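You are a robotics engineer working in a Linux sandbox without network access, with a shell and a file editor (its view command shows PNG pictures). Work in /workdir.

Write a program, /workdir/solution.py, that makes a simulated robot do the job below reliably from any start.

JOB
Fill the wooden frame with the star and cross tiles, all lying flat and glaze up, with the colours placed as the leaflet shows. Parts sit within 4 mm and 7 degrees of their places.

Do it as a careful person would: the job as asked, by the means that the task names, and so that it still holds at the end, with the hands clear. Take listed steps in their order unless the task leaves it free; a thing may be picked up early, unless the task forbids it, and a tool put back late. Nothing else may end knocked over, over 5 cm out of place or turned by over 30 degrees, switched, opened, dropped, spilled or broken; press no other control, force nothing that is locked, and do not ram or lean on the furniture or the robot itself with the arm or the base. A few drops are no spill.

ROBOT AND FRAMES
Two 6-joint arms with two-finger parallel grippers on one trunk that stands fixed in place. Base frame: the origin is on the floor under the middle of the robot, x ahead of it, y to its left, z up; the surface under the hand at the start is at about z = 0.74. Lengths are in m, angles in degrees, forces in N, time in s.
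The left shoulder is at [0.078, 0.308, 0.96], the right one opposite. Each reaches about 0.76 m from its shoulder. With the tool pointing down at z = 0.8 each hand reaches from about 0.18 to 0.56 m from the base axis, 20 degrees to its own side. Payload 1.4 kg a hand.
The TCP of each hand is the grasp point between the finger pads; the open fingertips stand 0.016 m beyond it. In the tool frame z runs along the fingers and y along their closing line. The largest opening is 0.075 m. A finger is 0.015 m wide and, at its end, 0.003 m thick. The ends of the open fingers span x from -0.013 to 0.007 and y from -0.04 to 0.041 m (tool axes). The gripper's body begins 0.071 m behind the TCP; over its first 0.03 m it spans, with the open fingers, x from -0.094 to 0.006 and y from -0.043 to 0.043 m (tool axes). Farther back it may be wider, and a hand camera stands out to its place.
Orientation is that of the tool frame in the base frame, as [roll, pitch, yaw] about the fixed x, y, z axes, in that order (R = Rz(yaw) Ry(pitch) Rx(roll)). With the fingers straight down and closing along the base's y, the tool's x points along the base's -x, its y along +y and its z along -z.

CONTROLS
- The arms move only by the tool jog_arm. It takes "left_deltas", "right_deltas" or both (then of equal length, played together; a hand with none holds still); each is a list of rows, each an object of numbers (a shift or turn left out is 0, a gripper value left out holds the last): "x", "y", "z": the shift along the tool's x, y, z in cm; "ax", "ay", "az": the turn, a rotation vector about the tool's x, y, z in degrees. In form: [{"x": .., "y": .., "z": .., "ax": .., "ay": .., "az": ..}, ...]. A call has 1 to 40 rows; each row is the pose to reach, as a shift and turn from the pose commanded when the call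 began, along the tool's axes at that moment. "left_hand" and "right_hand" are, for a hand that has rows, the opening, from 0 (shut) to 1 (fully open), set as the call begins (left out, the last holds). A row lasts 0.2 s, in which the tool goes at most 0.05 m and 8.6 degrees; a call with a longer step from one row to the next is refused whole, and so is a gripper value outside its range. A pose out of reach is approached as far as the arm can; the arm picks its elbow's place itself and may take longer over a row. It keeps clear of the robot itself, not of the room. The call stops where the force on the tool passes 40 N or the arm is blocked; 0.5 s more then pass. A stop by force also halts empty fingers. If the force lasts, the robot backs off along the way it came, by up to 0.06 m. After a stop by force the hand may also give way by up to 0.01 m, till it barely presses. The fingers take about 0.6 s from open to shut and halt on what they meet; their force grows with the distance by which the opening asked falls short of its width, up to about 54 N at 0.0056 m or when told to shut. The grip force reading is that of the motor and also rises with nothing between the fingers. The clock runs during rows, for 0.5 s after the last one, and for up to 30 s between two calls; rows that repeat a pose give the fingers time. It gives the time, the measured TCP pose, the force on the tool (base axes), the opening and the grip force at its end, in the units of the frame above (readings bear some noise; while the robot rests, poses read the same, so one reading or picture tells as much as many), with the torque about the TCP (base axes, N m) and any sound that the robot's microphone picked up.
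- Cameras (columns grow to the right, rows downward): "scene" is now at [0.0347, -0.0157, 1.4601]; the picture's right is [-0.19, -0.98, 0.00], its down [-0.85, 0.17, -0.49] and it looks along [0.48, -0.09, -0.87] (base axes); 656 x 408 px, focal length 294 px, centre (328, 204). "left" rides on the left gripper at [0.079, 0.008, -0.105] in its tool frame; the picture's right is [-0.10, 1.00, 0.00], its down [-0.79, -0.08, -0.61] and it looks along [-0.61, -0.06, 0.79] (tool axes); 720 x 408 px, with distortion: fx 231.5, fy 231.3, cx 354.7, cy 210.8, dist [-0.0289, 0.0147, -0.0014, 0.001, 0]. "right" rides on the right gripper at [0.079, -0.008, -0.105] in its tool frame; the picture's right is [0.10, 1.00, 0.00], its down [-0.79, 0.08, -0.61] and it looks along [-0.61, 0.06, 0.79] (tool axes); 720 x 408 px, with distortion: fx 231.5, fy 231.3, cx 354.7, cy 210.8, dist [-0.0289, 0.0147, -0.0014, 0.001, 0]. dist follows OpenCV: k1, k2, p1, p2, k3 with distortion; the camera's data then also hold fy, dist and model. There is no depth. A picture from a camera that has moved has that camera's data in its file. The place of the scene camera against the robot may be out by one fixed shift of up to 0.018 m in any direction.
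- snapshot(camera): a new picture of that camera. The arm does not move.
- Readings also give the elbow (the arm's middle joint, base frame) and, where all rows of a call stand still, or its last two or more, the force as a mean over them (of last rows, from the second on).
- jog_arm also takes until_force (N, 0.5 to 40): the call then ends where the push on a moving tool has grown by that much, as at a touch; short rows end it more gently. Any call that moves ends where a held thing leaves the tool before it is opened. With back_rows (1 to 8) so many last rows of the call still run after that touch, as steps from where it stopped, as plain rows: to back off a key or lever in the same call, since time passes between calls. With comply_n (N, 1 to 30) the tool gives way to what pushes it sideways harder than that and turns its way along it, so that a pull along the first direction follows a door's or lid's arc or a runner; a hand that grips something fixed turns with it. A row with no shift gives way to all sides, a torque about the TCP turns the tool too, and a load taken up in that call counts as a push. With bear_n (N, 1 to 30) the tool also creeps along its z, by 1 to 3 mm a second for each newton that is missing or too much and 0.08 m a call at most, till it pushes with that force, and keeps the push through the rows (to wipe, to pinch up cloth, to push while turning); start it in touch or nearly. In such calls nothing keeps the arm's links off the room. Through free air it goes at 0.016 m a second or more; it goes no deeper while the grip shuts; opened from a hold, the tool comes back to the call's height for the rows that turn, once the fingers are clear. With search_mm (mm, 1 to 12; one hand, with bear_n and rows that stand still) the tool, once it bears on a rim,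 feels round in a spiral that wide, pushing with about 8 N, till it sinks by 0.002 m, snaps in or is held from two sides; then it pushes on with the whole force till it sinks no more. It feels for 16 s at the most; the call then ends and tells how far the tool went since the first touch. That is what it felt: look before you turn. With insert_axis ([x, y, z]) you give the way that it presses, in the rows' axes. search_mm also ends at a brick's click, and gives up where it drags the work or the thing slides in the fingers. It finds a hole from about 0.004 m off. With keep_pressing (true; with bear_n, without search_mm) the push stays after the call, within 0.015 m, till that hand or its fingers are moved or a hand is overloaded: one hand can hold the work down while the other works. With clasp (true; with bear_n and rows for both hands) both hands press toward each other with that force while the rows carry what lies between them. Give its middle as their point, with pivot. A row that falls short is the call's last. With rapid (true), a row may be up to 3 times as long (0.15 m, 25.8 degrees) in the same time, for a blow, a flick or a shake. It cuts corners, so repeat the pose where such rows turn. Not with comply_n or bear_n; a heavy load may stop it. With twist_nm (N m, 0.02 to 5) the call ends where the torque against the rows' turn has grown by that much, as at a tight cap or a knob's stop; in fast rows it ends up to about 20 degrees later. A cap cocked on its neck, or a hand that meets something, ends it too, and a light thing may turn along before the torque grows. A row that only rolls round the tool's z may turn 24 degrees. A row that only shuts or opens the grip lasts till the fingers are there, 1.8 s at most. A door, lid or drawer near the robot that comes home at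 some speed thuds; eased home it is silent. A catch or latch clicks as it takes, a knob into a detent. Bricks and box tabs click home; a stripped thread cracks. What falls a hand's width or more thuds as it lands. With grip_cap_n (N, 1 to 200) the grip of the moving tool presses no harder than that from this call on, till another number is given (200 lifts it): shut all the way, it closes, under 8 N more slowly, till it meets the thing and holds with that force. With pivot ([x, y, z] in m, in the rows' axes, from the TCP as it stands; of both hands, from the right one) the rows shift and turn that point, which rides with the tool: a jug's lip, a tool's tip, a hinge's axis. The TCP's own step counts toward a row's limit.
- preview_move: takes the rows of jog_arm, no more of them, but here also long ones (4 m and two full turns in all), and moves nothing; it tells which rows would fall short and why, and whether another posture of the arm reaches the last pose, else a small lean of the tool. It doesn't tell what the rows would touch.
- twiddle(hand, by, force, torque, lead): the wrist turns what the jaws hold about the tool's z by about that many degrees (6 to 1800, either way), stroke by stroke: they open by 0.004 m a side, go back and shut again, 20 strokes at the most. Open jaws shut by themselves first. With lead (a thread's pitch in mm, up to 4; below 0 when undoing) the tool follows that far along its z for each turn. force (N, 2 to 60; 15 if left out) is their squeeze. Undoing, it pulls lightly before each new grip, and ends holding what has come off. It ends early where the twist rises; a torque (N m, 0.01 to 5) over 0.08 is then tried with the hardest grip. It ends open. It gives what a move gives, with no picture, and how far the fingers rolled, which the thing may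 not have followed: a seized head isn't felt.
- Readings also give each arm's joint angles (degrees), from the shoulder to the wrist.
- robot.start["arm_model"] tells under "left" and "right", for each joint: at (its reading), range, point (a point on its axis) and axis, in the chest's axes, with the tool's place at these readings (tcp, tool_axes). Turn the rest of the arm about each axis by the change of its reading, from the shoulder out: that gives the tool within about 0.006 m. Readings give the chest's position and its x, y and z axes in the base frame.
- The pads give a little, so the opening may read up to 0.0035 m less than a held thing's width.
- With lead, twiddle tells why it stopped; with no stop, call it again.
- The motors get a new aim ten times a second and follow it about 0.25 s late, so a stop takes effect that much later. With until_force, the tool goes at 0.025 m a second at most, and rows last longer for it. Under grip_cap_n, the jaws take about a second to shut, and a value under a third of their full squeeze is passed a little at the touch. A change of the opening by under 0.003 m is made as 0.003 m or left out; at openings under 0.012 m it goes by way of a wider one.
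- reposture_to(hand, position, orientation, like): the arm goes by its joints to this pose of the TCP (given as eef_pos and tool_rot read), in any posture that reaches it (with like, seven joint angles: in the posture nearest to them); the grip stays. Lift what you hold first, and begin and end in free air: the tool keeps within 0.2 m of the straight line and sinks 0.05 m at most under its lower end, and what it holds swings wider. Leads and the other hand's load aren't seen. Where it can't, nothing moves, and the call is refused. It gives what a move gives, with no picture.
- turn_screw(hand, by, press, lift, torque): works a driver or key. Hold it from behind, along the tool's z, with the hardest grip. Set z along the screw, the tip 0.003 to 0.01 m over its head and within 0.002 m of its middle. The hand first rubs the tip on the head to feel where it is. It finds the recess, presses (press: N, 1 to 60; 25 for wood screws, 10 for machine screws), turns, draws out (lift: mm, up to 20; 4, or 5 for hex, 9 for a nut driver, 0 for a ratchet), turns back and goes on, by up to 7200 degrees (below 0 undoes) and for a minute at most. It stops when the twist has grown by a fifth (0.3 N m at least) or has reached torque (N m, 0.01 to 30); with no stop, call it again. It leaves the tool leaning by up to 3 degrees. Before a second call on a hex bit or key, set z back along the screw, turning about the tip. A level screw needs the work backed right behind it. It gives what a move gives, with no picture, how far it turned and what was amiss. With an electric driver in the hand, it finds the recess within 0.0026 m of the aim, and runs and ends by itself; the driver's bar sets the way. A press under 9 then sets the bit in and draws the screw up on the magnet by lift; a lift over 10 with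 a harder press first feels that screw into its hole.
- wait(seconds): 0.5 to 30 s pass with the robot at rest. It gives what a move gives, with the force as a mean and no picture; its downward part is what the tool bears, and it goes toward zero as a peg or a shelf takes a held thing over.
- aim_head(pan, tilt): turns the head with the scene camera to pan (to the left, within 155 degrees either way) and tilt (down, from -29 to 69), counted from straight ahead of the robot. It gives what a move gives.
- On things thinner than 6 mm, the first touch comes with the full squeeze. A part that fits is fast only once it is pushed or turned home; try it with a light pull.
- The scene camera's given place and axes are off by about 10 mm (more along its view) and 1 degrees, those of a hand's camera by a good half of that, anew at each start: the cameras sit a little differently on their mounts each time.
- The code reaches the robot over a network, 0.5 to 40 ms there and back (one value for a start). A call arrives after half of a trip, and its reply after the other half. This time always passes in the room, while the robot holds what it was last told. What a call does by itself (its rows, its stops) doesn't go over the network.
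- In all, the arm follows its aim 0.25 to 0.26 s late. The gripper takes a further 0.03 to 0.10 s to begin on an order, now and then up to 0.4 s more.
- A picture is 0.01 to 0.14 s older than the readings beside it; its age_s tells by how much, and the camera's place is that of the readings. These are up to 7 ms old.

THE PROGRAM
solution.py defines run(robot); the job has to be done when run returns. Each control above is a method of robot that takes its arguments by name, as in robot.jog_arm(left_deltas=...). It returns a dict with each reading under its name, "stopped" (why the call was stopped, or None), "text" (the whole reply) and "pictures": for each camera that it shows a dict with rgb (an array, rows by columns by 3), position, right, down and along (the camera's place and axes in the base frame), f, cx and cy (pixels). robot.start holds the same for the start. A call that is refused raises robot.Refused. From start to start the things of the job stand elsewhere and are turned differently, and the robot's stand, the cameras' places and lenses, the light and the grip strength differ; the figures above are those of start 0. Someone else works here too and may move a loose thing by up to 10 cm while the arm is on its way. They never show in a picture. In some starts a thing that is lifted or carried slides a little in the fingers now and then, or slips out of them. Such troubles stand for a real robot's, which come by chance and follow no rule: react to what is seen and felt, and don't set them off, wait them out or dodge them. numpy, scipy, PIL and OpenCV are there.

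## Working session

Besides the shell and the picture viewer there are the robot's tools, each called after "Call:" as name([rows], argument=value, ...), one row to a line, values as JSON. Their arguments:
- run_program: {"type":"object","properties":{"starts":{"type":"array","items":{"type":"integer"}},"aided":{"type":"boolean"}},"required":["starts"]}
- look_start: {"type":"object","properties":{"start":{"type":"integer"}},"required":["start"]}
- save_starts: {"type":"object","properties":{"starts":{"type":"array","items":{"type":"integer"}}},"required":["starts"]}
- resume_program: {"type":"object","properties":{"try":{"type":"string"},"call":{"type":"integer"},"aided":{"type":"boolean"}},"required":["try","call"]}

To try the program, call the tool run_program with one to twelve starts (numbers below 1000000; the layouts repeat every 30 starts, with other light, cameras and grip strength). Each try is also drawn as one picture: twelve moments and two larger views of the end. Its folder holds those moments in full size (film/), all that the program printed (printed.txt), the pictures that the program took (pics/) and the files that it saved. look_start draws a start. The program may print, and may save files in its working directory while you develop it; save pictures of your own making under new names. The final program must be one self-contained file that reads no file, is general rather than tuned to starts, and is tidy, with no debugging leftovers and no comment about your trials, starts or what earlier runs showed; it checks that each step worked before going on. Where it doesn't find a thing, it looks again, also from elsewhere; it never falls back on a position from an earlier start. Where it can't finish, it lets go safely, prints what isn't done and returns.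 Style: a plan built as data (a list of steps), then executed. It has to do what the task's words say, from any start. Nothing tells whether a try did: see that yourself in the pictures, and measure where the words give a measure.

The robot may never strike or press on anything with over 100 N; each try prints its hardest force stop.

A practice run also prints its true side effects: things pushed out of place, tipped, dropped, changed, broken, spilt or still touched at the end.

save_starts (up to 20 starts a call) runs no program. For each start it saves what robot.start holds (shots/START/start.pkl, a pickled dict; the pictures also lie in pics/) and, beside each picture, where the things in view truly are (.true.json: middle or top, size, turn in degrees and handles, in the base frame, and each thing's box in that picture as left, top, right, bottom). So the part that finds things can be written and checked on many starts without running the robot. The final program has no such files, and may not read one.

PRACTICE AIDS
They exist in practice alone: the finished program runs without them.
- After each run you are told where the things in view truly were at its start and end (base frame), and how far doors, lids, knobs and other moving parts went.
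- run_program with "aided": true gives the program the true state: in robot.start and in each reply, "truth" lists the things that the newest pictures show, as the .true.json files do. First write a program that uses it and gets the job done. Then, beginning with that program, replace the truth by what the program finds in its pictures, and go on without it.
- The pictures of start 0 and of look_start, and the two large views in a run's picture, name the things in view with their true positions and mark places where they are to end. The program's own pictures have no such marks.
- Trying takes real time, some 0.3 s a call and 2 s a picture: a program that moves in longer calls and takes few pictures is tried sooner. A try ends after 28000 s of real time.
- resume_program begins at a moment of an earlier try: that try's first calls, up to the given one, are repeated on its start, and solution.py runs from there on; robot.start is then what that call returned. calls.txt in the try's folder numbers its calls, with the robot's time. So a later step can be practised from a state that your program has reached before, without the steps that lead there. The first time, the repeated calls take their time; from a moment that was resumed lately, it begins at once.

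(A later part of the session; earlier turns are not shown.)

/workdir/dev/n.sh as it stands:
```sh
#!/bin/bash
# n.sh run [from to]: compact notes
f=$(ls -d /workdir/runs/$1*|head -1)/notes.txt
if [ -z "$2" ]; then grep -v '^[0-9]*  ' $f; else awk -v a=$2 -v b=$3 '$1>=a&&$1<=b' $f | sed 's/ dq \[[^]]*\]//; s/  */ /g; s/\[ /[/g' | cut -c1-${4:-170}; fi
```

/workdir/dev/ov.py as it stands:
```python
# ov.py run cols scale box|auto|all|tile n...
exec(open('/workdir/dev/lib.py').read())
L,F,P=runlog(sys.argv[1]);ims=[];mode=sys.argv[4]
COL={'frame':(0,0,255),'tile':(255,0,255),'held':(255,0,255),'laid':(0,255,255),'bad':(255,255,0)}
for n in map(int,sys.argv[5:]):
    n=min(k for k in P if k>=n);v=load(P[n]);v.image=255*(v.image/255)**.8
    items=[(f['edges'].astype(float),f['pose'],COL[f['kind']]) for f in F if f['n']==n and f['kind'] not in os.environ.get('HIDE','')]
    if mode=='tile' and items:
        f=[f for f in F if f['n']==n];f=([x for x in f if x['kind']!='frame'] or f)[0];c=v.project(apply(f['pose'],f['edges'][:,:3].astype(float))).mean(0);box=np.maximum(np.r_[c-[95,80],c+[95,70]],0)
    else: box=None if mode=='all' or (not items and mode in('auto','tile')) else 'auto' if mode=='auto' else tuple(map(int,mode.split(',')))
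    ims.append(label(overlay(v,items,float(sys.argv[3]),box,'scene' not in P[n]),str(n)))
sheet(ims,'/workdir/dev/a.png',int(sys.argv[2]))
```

Call:
run_program(starts=[23,13,7,2,16,28], aided=true)

```text
start 23: the program ran to its end; ended at 1309 s after 771 calls; force stops 0; side effects: none; picture: runs/026_start23/film.png
truly, at the start (base frame, m): tile frame middle [0.494, -0.015, 0.757], turned -82.0 degrees; blue star tile middle [0.411, 0.185, 0.754], turned -85.0 degrees; yellow star tile middle [0.488, 0.28, 0.754], turned -59.0 degrees; cross tile middle [0.588, 0.242, 0.754], turned -65.0 degrees; yellow star tile middle [0.404, 0.273, 0.754], turned -46.0 degrees; white star tile middle [0.496, 0.192, 0.754], turned -33.0 degrees; white star tile middle [0.481, 0.368, 0.754], turned -72.0 degrees; blue star tile middle [0.396, 0.361, 0.754], turned -20.0 degrees; half cross tile middle [0.397, -0.234, 0.754], turned -92.0 degrees; cross tile middle [0.554, -0.298, 0.754], turned -107.0 degrees; half cross tile middle [0.374, -0.413, 0.754], turned -105.0 degrees; half cross tile middle [0.386, -0.319, 0.754], turned -27.0 degrees; half cross tile middle [0.425, -0.416, 0.754], turned 78.0 degrees; half cross tile middle [0.446, -0.334, 0.754], turned 93.0 degrees; half cross tile middle [0.461, -0.25, 0.754], turned 168.0 degrees; yellow t-shirt middle [0.351, -0.659, 0.773], its own corners (two of the hem, then the upper outer ends) [[0.287, -0.654, 0.741], [0.325, -0.664, 0.741], [0.376, -0.752, 0.741], [0.301, -0.58, 0.741]], the middle of its top edge [0.448, -0.675, 0.741], 22% lying open
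truly, at the end (base frame, m): tile frame middle [0.375, 0.001, 0.757], turned -98.0 degrees; blue star tile middle [0.398, -0.067, 0.766], turned -97.0 degrees; yellow star tile middle [0.335, -0.058, 0.766], turned -99.0 degrees; cross tile middle [0.371, -0.031, 0.766], turned -99.0 degrees; yellow star tile middle [0.417, 0.06, 0.766], turned -53.0 degrees; white star tile middle [0.345, 0.006, 0.766], turned -54.0 degrees; white star tile middle [0.407, -0.004, 0.766], turned -99.0 degrees; blue star tile middle [0.354, 0.07, 0.766], turned -53.0 degrees; half cross tile middle [0.364, -0.079, 0.766], turned -8.0 degrees; cross tile middle [0.381, 0.033, 0.766], turned -98.0 degrees; half cross tile middle [0.419, -0.038, 0.766], turned 81.0 degrees; half cross tile middle [0.428, 0.025, 0.766], turned 81.0 degrees; half cross tile middle [0.323, -0.023, 0.766], turned -98.0 degrees; half cross tile middle [0.334, 0.041, 0.766], turned -99.0 degrees; half cross tile middle [0.387, 0.081, 0.766], turned 172.0 degrees; yellow t-shirt middle [0.351, -0.659, 0.773], its own corners (two of the hem, then the upper outer ends) [[0.287, -0.654, 0.741], [0.325, -0.664, 0.741], [0.376, -0.752, 0.741], [0.301, -0.58, 0.741]], the middle of its top edge [0.448, -0.675, 0.741], 22% lying open
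Setback in lay('half', 'teal', 0, -3, 90): the tile does not lie flat
Setback in lay('star', 'white', -1, 0, 0): dropped

start 13: the program ran to its end; ended at 4939 s after 2320 calls; force stops 0; side effects: none; picture: runs/026_start13/film.png
truly, at the start (base frame, m): tile frame middle [0.515, 0.045, 0.757], turned -108.0 degrees; blue star tile middle [0.37, 0.322, 0.754], turned -96.0 degrees; yellow star tile middle [0.464, 0.4, 0.754], turned -70.0 degrees; cross tile middle [0.555, 0.343, 0.754], turned -76.0 degrees; yellow star tile middle [0.38, 0.409, 0.754], turned -57.0 degrees; white star tile middle [0.455, 0.312, 0.754], turned -44.0 degrees; white star tile middle [0.474, 0.488, 0.754], turned -83.0 degrees; blue star tile middle [0.39, 0.497, 0.754], turned -31.0 degrees; half cross tile middle [0.391, -0.173, 0.754], turned -83.0 degrees; cross tile middle [0.556, -0.211, 0.754], turned -98.0 degrees; half cross tile middle [0.396, -0.353, 0.754], turned -96.0 degrees; half cross tile middle [0.393, -0.258, 0.754], turned -18.0 degrees; half cross tile middle [0.448, -0.348, 0.754], turned 87.0 degrees; half cross tile middle [0.455, -0.263, 0.754], turned 102.0 degrees; half cross tile middle [0.457, -0.178, 0.754], turned 177.0 degrees; right tile tray middle [0.516, -0.258, 0.747], turned -88.0 degrees
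truly, at the end (base frame, m): tile frame middle [0.368, 0.031, 0.757], turned -96.0 degrees; blue star tile middle [0.341, 0.097, 0.766], turned -96.0 degrees; yellow star tile middle [0.33, -0.031, 0.766], turned -96.0 degrees; cross tile middle [0.371, 0.063, 0.766], turned 174.0 degrees; yellow star tile middle [0.407, 0.091, 0.766], turned -97.0 degrees; white star tile middle [0.4, 0.028, 0.766], turned -97.0 degrees; white star tile middle [0.335, 0.034, 0.766], turned -141.0 degrees; blue star tile middle [0.393, -0.036, 0.766], turned -96.0 degrees; half cross tile middle [0.306, -0.128, 0.755], turned -178.0 degrees; cross tile middle [0.364, -0.002, 0.766], turned -95.0 degrees; half cross tile middle [0.412, -0.006, 0.766], turned 84.0 degrees; half cross tile middle [0.419, 0.057, 0.766], turned 83.0 degrees; half cross tile middle [0.323, 0.066, 0.766], turned -96.0 degrees; half cross tile middle [0.36, -0.049, 0.766], turned -6.0 degrees; half cross tile middle [0.376, 0.11, 0.766], turned 173.0 degrees; yellow t-shirt middle [0.351, -0.559, 0.773], its own corners (two of the hem, then the upper outer ends) [[0.287, -0.554, 0.741], [0.325, -0.564, 0.741], [0.376, -0.652, 0.741], [0.301, -0.48, 0.741]], the middle of its top edge [0.448, -0.575, 0.741], 22% lying open
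Setback in lay('star', 'blue', 1, -2, 0): dropped
Setback in lay('star', 'blue', 1, -2, 0): the arm was stopped on its way
Setback in lay('star', 'blue', 1, -2, 0): things have changed about the tile
Setback in lay('half', 'teal', 0, -3, 90): things have changed about the tile
Setback in lay('half', 'teal', 0, -3, 90): dropped
Setback in lay('half', 'teal', 0, -3, 90): things have changed about the tile
Setback in lay('cross', 'teal', 0, 1, 0): the tile does not lie flat
Setback in lay('half', 'teal', -2, -1, 0): no such tile is found
Setback in lay('half', 'teal', -2, -1, 0): a tile lies astray
Setback in lay('half', 'teal', -2, -1, 0): no such tile is found
Setback in lay('half', 'teal', -2, -1, 0): no such tile is found
Setback in lay('half', 'teal', -2, -1, 0): no such tile is found
Setback in lay('half', 'teal', -2, -1, 0): a tile lies astray
Setback in lay('half', 'teal', -2, -1, 0): no such tile is found
Setback in lay('half', 'teal', -2, -1, 0): no such tile is found
Setback in lay('half', 'teal', -2, -1, 0): no such tile is found
Setback in lay('half', 'teal', -2, -1, 0): no such tile is found
Not done: stopped at lay('half', 'teal', -2, -1, 0); tiles not laid: [('half', 'teal', -2, -1, 0)]

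start 7: the program ran to its end; ended at 1503 s after 890 calls; force stops 0; side effects: none; picture: runs/026_start7/film.png
truly, at the start (base frame, m): tile frame middle [0.58, -0.155, 0.757], turned -76.0 degrees; blue star tile middle [0.479, 0.096, 0.754], turned -93.0 degrees; yellow star tile middle [0.568, 0.18, 0.754], turned -67.0 degrees; cross tile middle [0.662, 0.129, 0.754], turned -73.0 degrees; yellow star tile middle [0.483, 0.184, 0.754], turned -54.0 degrees; white star tile middle [0.564, 0.092, 0.754], turned -41.0 degrees; white star tile middle [0.572, 0.268, 0.754], turned -80.0 degrees; blue star tile middle [0.487, 0.273, 0.754], turned -28.0 degrees; half cross tile middle [0.492, -0.369, 0.754], turned -90.0 degrees; cross tile middle [0.652, -0.426, 0.754], turned -105.0 degrees; half cross tile middle [0.477, -0.549, 0.754], turned -103.0 degrees; half cross tile middle [0.485, -0.455, 0.754], turned -25.0 degrees; half cross tile middle [0.528, -0.549, 0.754], turned 80.0 degrees; half cross tile middle [0.546, -0.466, 0.754], turned 95.0 degrees; right tile tray middle [0.606, -0.469, 0.747], turned -95.0 degrees; left tile tray middle [0.616, 0.178, 0.747], turned -93.0 degrees
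truly, at the end (base frame, m): tile frame middle [0.358, -0.09, 0.757], turned -102.0 degrees; blue star tile middle [0.376, -0.16, 0.766], turned -102.0 degrees; yellow star tile middle [0.313, -0.145, 0.766], turned -147.0 degrees; cross tile middle [0.351, -0.12, 0.766], turned -103.0 degrees; yellow star tile middle [0.402, -0.035, 0.766], turned -12.0 degrees; white star tile middle [0.327, -0.083, 0.766], turned -57.0 degrees; white star tile middle [0.389, -0.097, 0.766], turned -148.0 degrees; blue star tile middle [0.34, -0.021, 0.766], turned -57.0 degrees; half cross tile middle [0.398, -0.132, 0.766], turned 78.0 degrees; cross tile middle [0.365, -0.059, 0.766], turned -12.0 degrees; half cross tile middle [0.342, -0.168, 0.766], turned -13.0 degrees; half cross tile middle [0.411, -0.07, 0.766], turned 78.0 degrees; half cross tile middle [0.304, -0.111, 0.766], turned -102.0 degrees; half cross tile middle [0.317, -0.049, 0.766], turned -102.0 degrees; half cross tile middle [0.374, -0.013, 0.766], turned 167.0 degrees; yellow t-shirt middle [0.451, -0.759, 0.773], its own corners (two of the hem, then the upper outer ends) [[0.387, -0.754, 0.741], [0.425, -0.764, 0.741], [0.476, -0.852, 0.741], [0.401, -0.68, 0.741]], the middle of its top edge [0.548, -0.775, 0.741], 22% lying open
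Setback in pull_frame(): the frame is not in the hand
Setback in pull_frame(): the frame has been moved
Setback in lay('half', 'teal', 0, 3, -90): the tile does not lie flat
Setback in lay('star', 'blue', 1, -2, 0): things have changed about the tile
Setback in lay('cross', 'teal', 0, 1, 0): the arm was stopped on its way
Setback in lay('cross', 'teal', 0, -1, 0): the tile does not lie flat

start 2: the program ran to its end; ended at 1932 s after 1141 calls; force stops 0; side effects: none; picture: runs/026_start2/film.png
truly, at the start (base frame, m): tile frame middle [0.542, -0.117, 0.757], turned -98.0 degrees; blue star tile middle [0.463, 0.119, 0.754], turned -87.0 degrees; yellow star tile middle [0.543, 0.212, 0.754], turned -61.0 degrees; cross tile middle [0.642, 0.171, 0.754], turned -67.0 degrees; yellow star tile middle [0.458, 0.207, 0.754], turned -48.0 degrees; white star tile middle [0.548, 0.124, 0.754], turned -35.0 degrees; white star tile middle [0.538, 0.3, 0.754], turned -74.0 degrees; blue star tile middle [0.453, 0.295, 0.754], turned -22.0 degrees; half cross tile middle [0.44, -0.32, 0.754], turned -85.0 degrees; cross tile middle [0.604, -0.364, 0.754], turned -100.0 degrees; half cross tile middle [0.439, -0.501, 0.754], turned -98.0 degrees; half cross tile middle [0.439, -0.406, 0.754], turned -20.0 degrees; half cross tile middle [0.491, -0.497, 0.754], turned 85.0 degrees; half cross tile middle [0.501, -0.413, 0.754], turned 100.0 degrees; half cross tile middle [0.506, -0.328, 0.754], turned 175.0 degrees; yellow t-shirt middle [0.401, -0.709, 0.773], its own corners (two of the hem, then the upper outer ends) [[0.337, -0.704, 0.741], [0.375, -0.714, 0.741], [0.426, -0.802, 0.741], [0.351, -0.63, 0.741]], the middle of its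 top edge [0.498, -0.725, 0.741], 22% lying open
truly, at the end (base frame, m): tile frame middle [0.357, -0.059, 0.757], turned -100.0 degrees; blue star tile middle [0.378, -0.127, 0.766], turned -99.0 degrees; yellow star tile middle [0.315, -0.116, 0.766], turned 170.0 degrees; cross tile middle [0.352, -0.091, 0.766], turned -99.0 degrees; yellow star tile middle [0.399, 0.0, 0.766], turned -55.0 degrees; white star tile middle [0.327, -0.054, 0.766], turned -54.0 degrees; white star tile middle [0.388, -0.064, 0.766], turned -100.0 degrees; blue star tile middle [0.336, 0.01, 0.766], turned -10.0 degrees; half cross tile middle [0.344, -0.137, 0.766], turned -11.0 degrees; cross tile middle [0.363, -0.027, 0.766], turned -9.0 degrees; half cross tile middle [0.399, -0.098, 0.766], turned 80.0 degrees; half cross tile middle [0.41, -0.035, 0.766], turned 81.0 degrees; half cross tile middle [0.304, -0.082, 0.766], turned -100.0 degrees; half cross tile middle [0.315, -0.019, 0.766], turned -99.0 degrees; half cross tile middle [0.37, 0.02, 0.766], turned 170.0 degrees; yellow t-shirt middle [0.401, -0.709, 0.773], its own corners (two of the hem, then the upper outer ends) [[0.337, -0.704, 0.741], [0.375, -0.714, 0.741], [0.426, -0.802, 0.741], [0.351, -0.63, 0.741]], the middle of its top edge [0.498, -0.725, 0.741], 22% lying open
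Setback in pull_frame(): the frame is not in the hand
Setback in lay('half', 'teal', 2, 1, 180): the tile does not lie flat
Setback in lay('star', 'white', 1, 0, 0): dropped
Setback in lay('star', 'blue', 1, -2, 0): dropped
Setback in lay('star', 'blue', 1, -2, 0): the tile is not where it was
Setback in lay('cross', 'teal', 0, 1, 0): the fingers did not get down to their place
Setback in lay('cross', 'teal', 0, 1, 0): things have changed about the tile
Setback in lay('cross', 'teal', 0, 1, 0): the fingers did not get down to their place
Setback in lay('cross', 'teal', 0, 1, 0): things have changed about the tile
Setback in lay('star', 'blue', -1, 2, 0): the tile is not where it was
Setback in lay('star', 'yellow', -1, -2, 0): dropped
Setback in lay('half', 'teal', -2, 1, 0): the tile does not lie flat

start 16: the program ran to its end; ended at 2575 s after 1275 calls; force stops 1, the hardest at 41 N; side effects: none; picture: runs/026_start16/film.png
truly, at the start (base frame, m): tile frame middle [0.493, 0.021, 0.757], turned -76.0 degrees; blue star tile middle [0.406, 0.234, 0.754], turned -78.0 degrees; yellow star tile middle [0.47, 0.338, 0.754], turned -52.0 degrees; cross tile middle [0.574, 0.313, 0.754], turned -58.0 degrees; yellow star tile middle [0.387, 0.32, 0.754], turned -39.0 degrees; white star tile middle [0.489, 0.252, 0.754], turned -26.0 degrees; white star tile middle [0.451, 0.425, 0.754], turned -65.0 degrees; blue star tile middle [0.368, 0.407, 0.754], turned -13.0 degrees; half cross tile middle [0.394, -0.22, 0.754], turned -84.0 degrees; cross tile middle [0.558, -0.261, 0.754], turned -99.0 degrees; half cross tile middle [0.396, -0.4, 0.754], turned -97.0 degrees; half cross tile middle [0.395, -0.306, 0.754], turned -19.0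 degrees; half cross tile middle [0.448, -0.396, 0.754], turned 86.0 degrees; half cross tile middle [0.457, -0.311, 0.754], turned 101.0 degrees; half cross tile middle [0.46, -0.227, 0.754], turned 176.0 degrees; yellow t-shirt middle [0.351, -0.609, 0.773], its own corners (two of the hem, then the upper outer ends) [[0.287, -0.604, 0.741], [0.325, -0.614, 0.741], [0.376, -0.702, 0.741], [0.301, -0.53, 0.741]], the middle of its top edge [0.448, -0.625, 0.741], 22% lying open
truly, at the end (base frame, m): tile frame middle [0.349, 0.004, 0.757], turned -99.0 degrees; blue star tile middle [0.406, 0.234, 0.754], turned -78.0 degrees; yellow star tile middle [0.47, 0.338, 0.754], turned -52.0 degrees; cross tile middle [0.48, 0.164, 0.748], turned 17.0 degrees; yellow star tile middle [0.39, 0.063, 0.766], turned -54.0 degrees; white star tile middle [0.489, 0.252, 0.754], turned -26.0 degrees; white star tile middle [0.381, -0.001, 0.766], turned -99.0 degrees; blue star tile middle [0.372, -0.063, 0.766], turned -99.0 degrees; half cross tile middle [0.392, -0.034, 0.766], turned 81.0 degrees; cross tile middle [0.352, 0.037, 0.766], turned -11.0 degrees; half cross tile middle [0.337, -0.073, 0.766], turned -12.0 degrees; half cross tile middle [0.402, 0.029, 0.766], turned 81.0 degrees; half cross tile middle [0.47, -0.412, 0.754], turned 87.0 degrees; half cross tile middle [0.478, -0.328, 0.754], turned 102.0 degrees; half cross tile middle [0.359, 0.084, 0.766], turned 171.0 degrees; yellow t-shirt middle [0.351, -0.609, 0.773], its own corners (two of the hem, then the upper outer ends) [[0.287, -0.604, 0.741], [0.325, -0.614, 0.741], [0.376, -0.702, 0.741], [0.301, -0.53, 0.741]], the middle of its top edge [0.448, -0.625, 0.741], 22% lying open
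Setback in lay('half', 'teal', 2, -1, 180): the tile is not where it was
Setback in lay('cross', 'teal', 0, -1, 0): dropped
Setback in lay('cross', 'teal', 0, -1, 0): no such tile is found
Setback in lay('cross', 'teal', 0, -1, 0): the tile is not where it was
Setback in lay('cross', 'teal', 0, -1, 0): the tile is not where it was
Setback in lay('cross', 'teal', 0, -1, 0): the tile is not where it was
Setback in lay('cross', 'teal', 0, -1, 0): no such tile is found
Setback in lay('cross', 'teal', 0, -1, 0): no such tile is found
Setback in lay('cross', 'teal', 0, -1, 0): the tile is not where it was
Setback in lay('cross', 'teal', 0, -1, 0): the tile is not where it was
Setback in lay('cross', 'teal', 0, -1, 0): no such tile is found
Not done: stopped at lay('cross', 'teal', 0, -1, 0); tiles not laid: [('cross', 'teal', 0, -1, 0), ('star', 'blue', -1, 2, 0), ('star', 'white', -1, 0, 0), ('star', 'yellow', -1, -2, 0), ('half', 'teal', -2, 1, 0), ('half', 'teal', -2, -1, 0)]

start 28: the program ran to its end; ended at 1114 s after 729 calls; force stops 0; side effects: none; picture: runs/026_start28/film.png
truly, at the start (base frame, m): tile frame middle [0.462, -0.013, 0.757], turned -104.0 degrees; blue star tile middle [0.375, 0.268, 0.754], turned -101.0 degrees; yellow star tile middle [0.476, 0.337, 0.754], turned -75.0 degrees; cross tile middle [0.561, 0.273, 0.754], turned -81.0 degrees; yellow star tile middle [0.392, 0.354, 0.754], turned -62.0 degrees; white star tile middle [0.458, 0.251, 0.754], turned -49.0 degrees; white star tile middle [0.493, 0.424, 0.754], turned -88.0 degrees; blue star tile middle [0.41, 0.441, 0.754], turned -36.0 degrees; half cross tile middle [0.388, -0.231, 0.754], turned -84.0 degrees; cross tile middle [0.553, -0.27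, 0.754], turned -99.0 degrees; half cross tile middle [0.391, -0.411, 0.754], turned -97.0 degrees; half cross tile middle [0.389, -0.316, 0.754], turned -19.0 degrees; half cross tile middle [0.442, -0.406, 0.754], turned 86.0 degrees; half cross tile middle [0.451, -0.322, 0.754], turned 101.0 degrees; half cross tile middle [0.454, -0.237, 0.754], turned 176.0 degrees; yellow t-shirt middle [0.351, -0.609, 0.773], its own corners (two of the hem, then the upper outer ends) [[0.287, -0.604, 0.741], [0.325, -0.614, 0.741], [0.376, -0.702, 0.741], [0.301, -0.53, 0.741]], the middle of its top edge [0.448, -0.625, 0.741], 22% lying open
truly, at the end (base frame, m): tile frame middle [0.369, 0.003, 0.757], turned -98.0 degrees; blue star tile middle [0.345, 0.071, 0.766], turned -143.0 degrees; yellow star tile middle [0.328, -0.057, 0.766], turned -142.0 degrees; cross tile middle [0.365, -0.031, 0.766], turned -98.0 degrees; yellow star tile middle [0.409, 0.063, 0.766], turned -98.0 degrees; white star tile middle [0.337, 0.006, 0.766], turned -8.0 degrees; white star tile middle [0.401, -0.003, 0.766], turned 172.0 degrees; blue star tile middle [0.392, -0.066, 0.766], turned -98.0 degrees; half cross tile middle [0.358, -0.077, 0.766], turned -8.0 degrees; cross tile middle [0.374, 0.034, 0.766], turned -98.0 degrees; half cross tile middle [0.412, -0.036, 0.766], turned 81.0 degrees; half cross tile middle [0.421, 0.026, 0.766], turned 82.0 degrees; half cross tile middle [0.316, -0.024, 0.766], turned -98.0 degrees; half cross tile middle [0.325, 0.039, 0.766], turned -98.0 degrees; half cross tile middle [0.378, 0.083, 0.766], turned 172.0 degrees; yellow t-shirt middle [0.351, -0.609, 0.773], its own corners (two of the hem, then the upper outer ends) [[0.287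, -0.604, 0.741], [0.325, -0.614, 0.741], [0.376, -0.702, 0.741], [0.301, -0.53, 0.741]], the middle of its top edge [0.448, -0.625, 0.741], 22% lying open
Setback in lay('half', 'teal', 2, 1, 180): dropped
Setback in lay('half', 'teal', 0, 3, -90): dropped
Setback in lay('half', 'teal', 0, 3, -90): things have changed about the tile
Setback in lay('star', 'white', 1, 0, 0): the tile does not lie flat
Setback in lay('star', 'white', -1, 0, 0): the tile does not lie flat
Setback in lay('half', 'teal', -2, -1, 0): the tile does not go into its slot
```

```bash
cd /workdir; dev/n.sh 026_start13 | grep -v "ROUTE\|SEAT\|INSERT\|SURVEY" | cut -c1-170 | sed -n '14,90p'
```

```text
172 GRAB left star yellow (388 397 761.1 30.6) tilt 5 w 55 op 75 cost 0.1
195 GRAB left star white (460 296 762.2 -1.1) tilt 5 w 55 op 75 cost 0.2
220 GRAB left star blue (374 309 761.5 36.8) tilt 5 w 55 op 75 cost 0.1
227 INJECT drop star blue 0.43 (375 153 826.0 175.2)
234 LOOK 373 138 missing {('star', 'blue'): 1}
240 TRIANGULATE star blue 0.23 (-17 129 0.6 21.5) lean 43
244 GRAB left star blue (398 482 765.9 12.3) tilt 5 w 55 op 75 cost 0.3
254 !!! stopped in row 5 (left hand): the held thing left the tool; the commanded pose is now the measured one []
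254 !!! text ['stopped in row 5 (left hand): the held thing left the tool; the commanded pose is now the measured one']
255 TROUBLE in travel the arm was stopped on its way sc 0.71
259 LOOK 394 350 missing {('star', 'blue'): 1}
263 TROUBLE in approach things have changed about the tile sc 0.24
270 WORK PLACE (340 5 775.0 -8.0)
270 LOOK 373 159 missing {('star', 'blue'): 1}
273 LOOK 490 343 missing {('star', 'blue'): 1}
275 SHOVE [ 50.7 -31.6   0.0] [32.1 32.1  0.0]
284 GRAB left star blue (402 450 762.0 22.3) tilt 10 w 55 op 75 cost 0.1
307 TROUBLE in approach things have changed about the tile sc 0.77
313 GRAB right half teal (354 -191 758.3 5.1) tilt 0 w 18 op 38 cost 0.7
324 INJECT drop half teal 0.46 (359 -133 826.1 -138.2)
331 LOOK 356 -129 missing {('half', 'teal'): 1}
333 LOOK 490 343 missing {('half', 'teal'): 1}
337 LOOK 490 -257 missing {('half', 'teal'): 1}
341 LOOK 580 313 missing {('half', 'teal'): 1}
345 LOOK 580 -227 missing {('half', 'teal'): 1}
349 LOOK 460 423 missing {('half', 'teal'): 1}
353 LOOK 460 -337 missing {('half', 'teal'): 1}
357 RESCUE half teal (430 -347 767.8 169.1) err [-29.3   1.4  -0.4] tilt 29 true 0
360 DETOUR 7.0
363 GRAB right half teal (431 -348 768.3 175.8) tilt 0 w 31 op 51 cost 0.6
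383 SET DOWN (260 -360 757.0 60.0)
391 TROUBLE in approach things have changed about the tile sc 0.75
398 WORK PLACE (340 5 775.0 -8.0)
398 LOOK 434 -349 missing {('half', 'teal'): 1}
401 LOOK 490 343 missing {('half', 'teal'): 1}
405 LOOK 490 -257 missing {('half', 'teal'): 1}
409 LOOK 580 313 missing {('half', 'teal'): 1}
413 LOOK 580 -227 missing {('half', 'teal'): 1}
417 LOOK 460 423 missing {('half', 'teal'): 1}
421 LOOK 460 -337 missing {('half', 'teal'): 1}
425 LOOK 393 -74 missing {('half', 'teal'): 1}
431 TRIANGULATE half teal 0.00 (45 -83 0.0 0.0) lean 0
433 LOOK 405 9 missing {('half', 'teal'): 1}
439 TRIANGULATE half teal 0.00 (45 -2 0.0 0.0) lean 0
443 LOOK 416 91 missing {('half', 'teal'): 1}
449 TRIANGULATE half teal 0.00 (47 82 0.0 0.0) lean 0
451 LOOK 304 -61 missing {('half', 'teal'): 1}
459 TRIANGULATE half teal 0.27 (-40 -123 13.0 -95.0) lean 42
461 LOOK 316 21 missing {('half', 'teal'): 1}
469 TRIANGULATE half teal 0.00 (-45 2 0.0 0.0) lean 0
471 LOOK 327 104 missing {('half', 'teal'): 1}
477 TRIANGULATE half teal 0.27 (-23 98 18.8 -94.0) lean 35
479 LOOK 300 480 missing {('half', 'teal'): 1}
481 LOOK 430 480 missing {('half', 'teal'): 1}
483 LOOK 560 480 missing {('half', 'teal'): 1}
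485 LOOK 560 300 missing {('half', 'teal'): 1}
487 LOOK 430 300 missing {('half', 'teal'): 1}
489 LOOK 300 300 missing {('half', 'teal'): 1}
491 LOOK 300 100 missing {('half', 'teal'): 1}
497 TRIANGULATE half teal 0.29 (-38 99 15.1 -103.2) lean 56
499 LOOK 430 100 missing {('half', 'teal'): 1}
505 TRIANGULATE half teal 0.00 (62 91 0.0 0.0) lean 0
507 LOOK 560 100 missing {('half', 'teal'): 1}
509 LOOK 560 -100 missing {('half', 'teal'): 1}
513 LOOK 430 -100 missing {('half', 'teal'): 1}
519 TRIANGULATE half teal 0.21 (59 -80 14.8 -178.4) lean 11
521 LOOK 300 -100 missing {('half', 'teal'): 1}
527 TRIANGULATE half teal 0.00 (-49 -120 0.0 0.0) lean 0
529 LOOK 300 -300 missing {('half', 'teal'): 1}
531 LOOK 430 -300 missing {('half', 'teal'): 1}
533 LOOK 560 -300 missing {('half', 'teal'): 1}
535 LOOK 560 -480 missing {('half', 'teal'): 1}
537 LOOK 430 -480 missing {('half', 'teal'): 1}
539 LOOK 300 -480 missing {('half', 'teal'): 1}
543 GRAB right half teal (468 -255 769.7 -167.0) tilt 5 w 31 op 51 cost 1.1
566 CHECK half (0 -96 0.0 90.0) True 0.12 -0.08 0.27 [ 1.8 -1.5  0.5]  T[ 1.0 -0.3 -0.5  0.0] 
570 GRAB left cross teal (557 318 760.0 11.8) tilt 10 w 45 op 65 cost 0.5
```

```bash
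cd /workdir; dev/n.sh 026_start16 | grep -v "ROUTE\|SEAT\|INSERT\|SURVEY" | cut -c1-170 | grep -A45 "INJECT drop" | head -70; grep -h WRONG runs/026*/notes.txt
```

```text
370 INJECT drop cross teal 0.57 (441 125 825.6 145.6)
377 LOOK 434 111 missing {('cross', 'teal'): 1}
383 TRIANGULATE cross teal 0.00 (67 118 0.0 0.0) lean 0
385 LOOK 435 331 missing {('cross', 'teal'): 1}
387 LOOK 435 -269 missing {('cross', 'teal'): 1}
391 LOOK 525 301 missing {('cross', 'teal'): 1}
395 LOOK 525 -239 missing {('cross', 'teal'): 1}
399 LOOK 405 411 missing {('cross', 'teal'): 1}
403 LOOK 405 -349 missing {('cross', 'teal'): 1}
407 LOOK 382 -84 missing {('cross', 'teal'): 1}
413 TRIANGULATE cross teal 0.00 (42 -85 0.0 0.0) lean 0
415 LOOK 395 -2 missing {('cross', 'teal'): 1}
421 TRIANGULATE cross teal 0.31 (-7 28 13.6 -1.9) lean 6
423 LOOK 407 81 missing {('cross', 'teal'): 1}
431 TRIANGULATE cross teal 0.00 (45 84 0.0 0.0) lean 0
433 LOOK 293 -71 missing {('cross', 'teal'): 1}
441 TRIANGULATE cross teal 0.30 (-37 -90 4.3 56.3) lean 49
443 LOOK 306 12 missing {('cross', 'teal'): 1}
449 TRIANGULATE cross teal 0.00 (-45 -1 0.0 0.0) lean 0
453 LOOK 318 94 missing {('cross', 'teal'): 1}
459 TRIANGULATE cross teal 0.00 (-44 84 0.0 0.0) lean 0
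461 LOOK 300 480 missing {('cross', 'teal'): 1}
463 LOOK 430 480 missing {('cross', 'teal'): 1}
465 LOOK 560 480 missing {('cross', 'teal'): 1}
467 LOOK 560 300 missing {('cross', 'teal'): 1}
469 LOOK 430 300 missing {('cross', 'teal'): 1}
471 LOOK 300 300 missing {('cross', 'teal'): 1}
473 LOOK 300 100 missing {('cross', 'teal'): 1}
479 TRIANGULATE cross teal 0.37 (-22 92 7.0 -9.5) lean 51
481 LOOK 430 100 missing {('cross', 'teal'): 1}
487 TRIANGULATE cross teal 0.00 (67 105 0.0 0.0) lean 0
489 LOOK 560 100 missing {('cross', 'teal'): 1}
491 LOOK 560 -100 missing {('cross', 'teal'): 1}
495 LOOK 430 -100 missing {('cross', 'teal'): 1}
501 TRIANGULATE cross teal 0.17 (63 -94 10.2 -2.6) lean 28
503 LOOK 300 -100 missing {('cross', 'teal'): 1}
511 TRIANGULATE cross teal 0.00 (-35 -111 0.0 0.0) lean 0
515 LOOK 300 -300 missing {('cross', 'teal'): 1}
517 LOOK 430 -300 missing {('cross', 'teal'): 1}
519 LOOK 560 -300 missing {('cross', 'teal'): 1}
521 LOOK 560 -480 missing {('cross', 'teal'): 1}
523 LOOK 430 -480 missing {('cross', 'teal'): 1}
525 LOOK 300 -480 missing {('cross', 'teal'): 1}
531 LOOK 435 331 missing {('cross', 'teal'): 1}
535 LOOK 435 -269 missing {('cross', 'teal'): 1}
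539 LOOK 525 301 missing {('cross', 'teal'): 1}
```

```bash
cd /workdir; rm -f dev/a.png; python3 dev/ov.py 026_start16 2 1.1 all 379 381 383 385 2>&1 | tail -3; cp dev/a.png dev/b.png; rm dev/a.png; python3 dev/ov.py 026_start13 2 1.1 all 333 455 457 459 | tail -3
```

```text
(no output)
```

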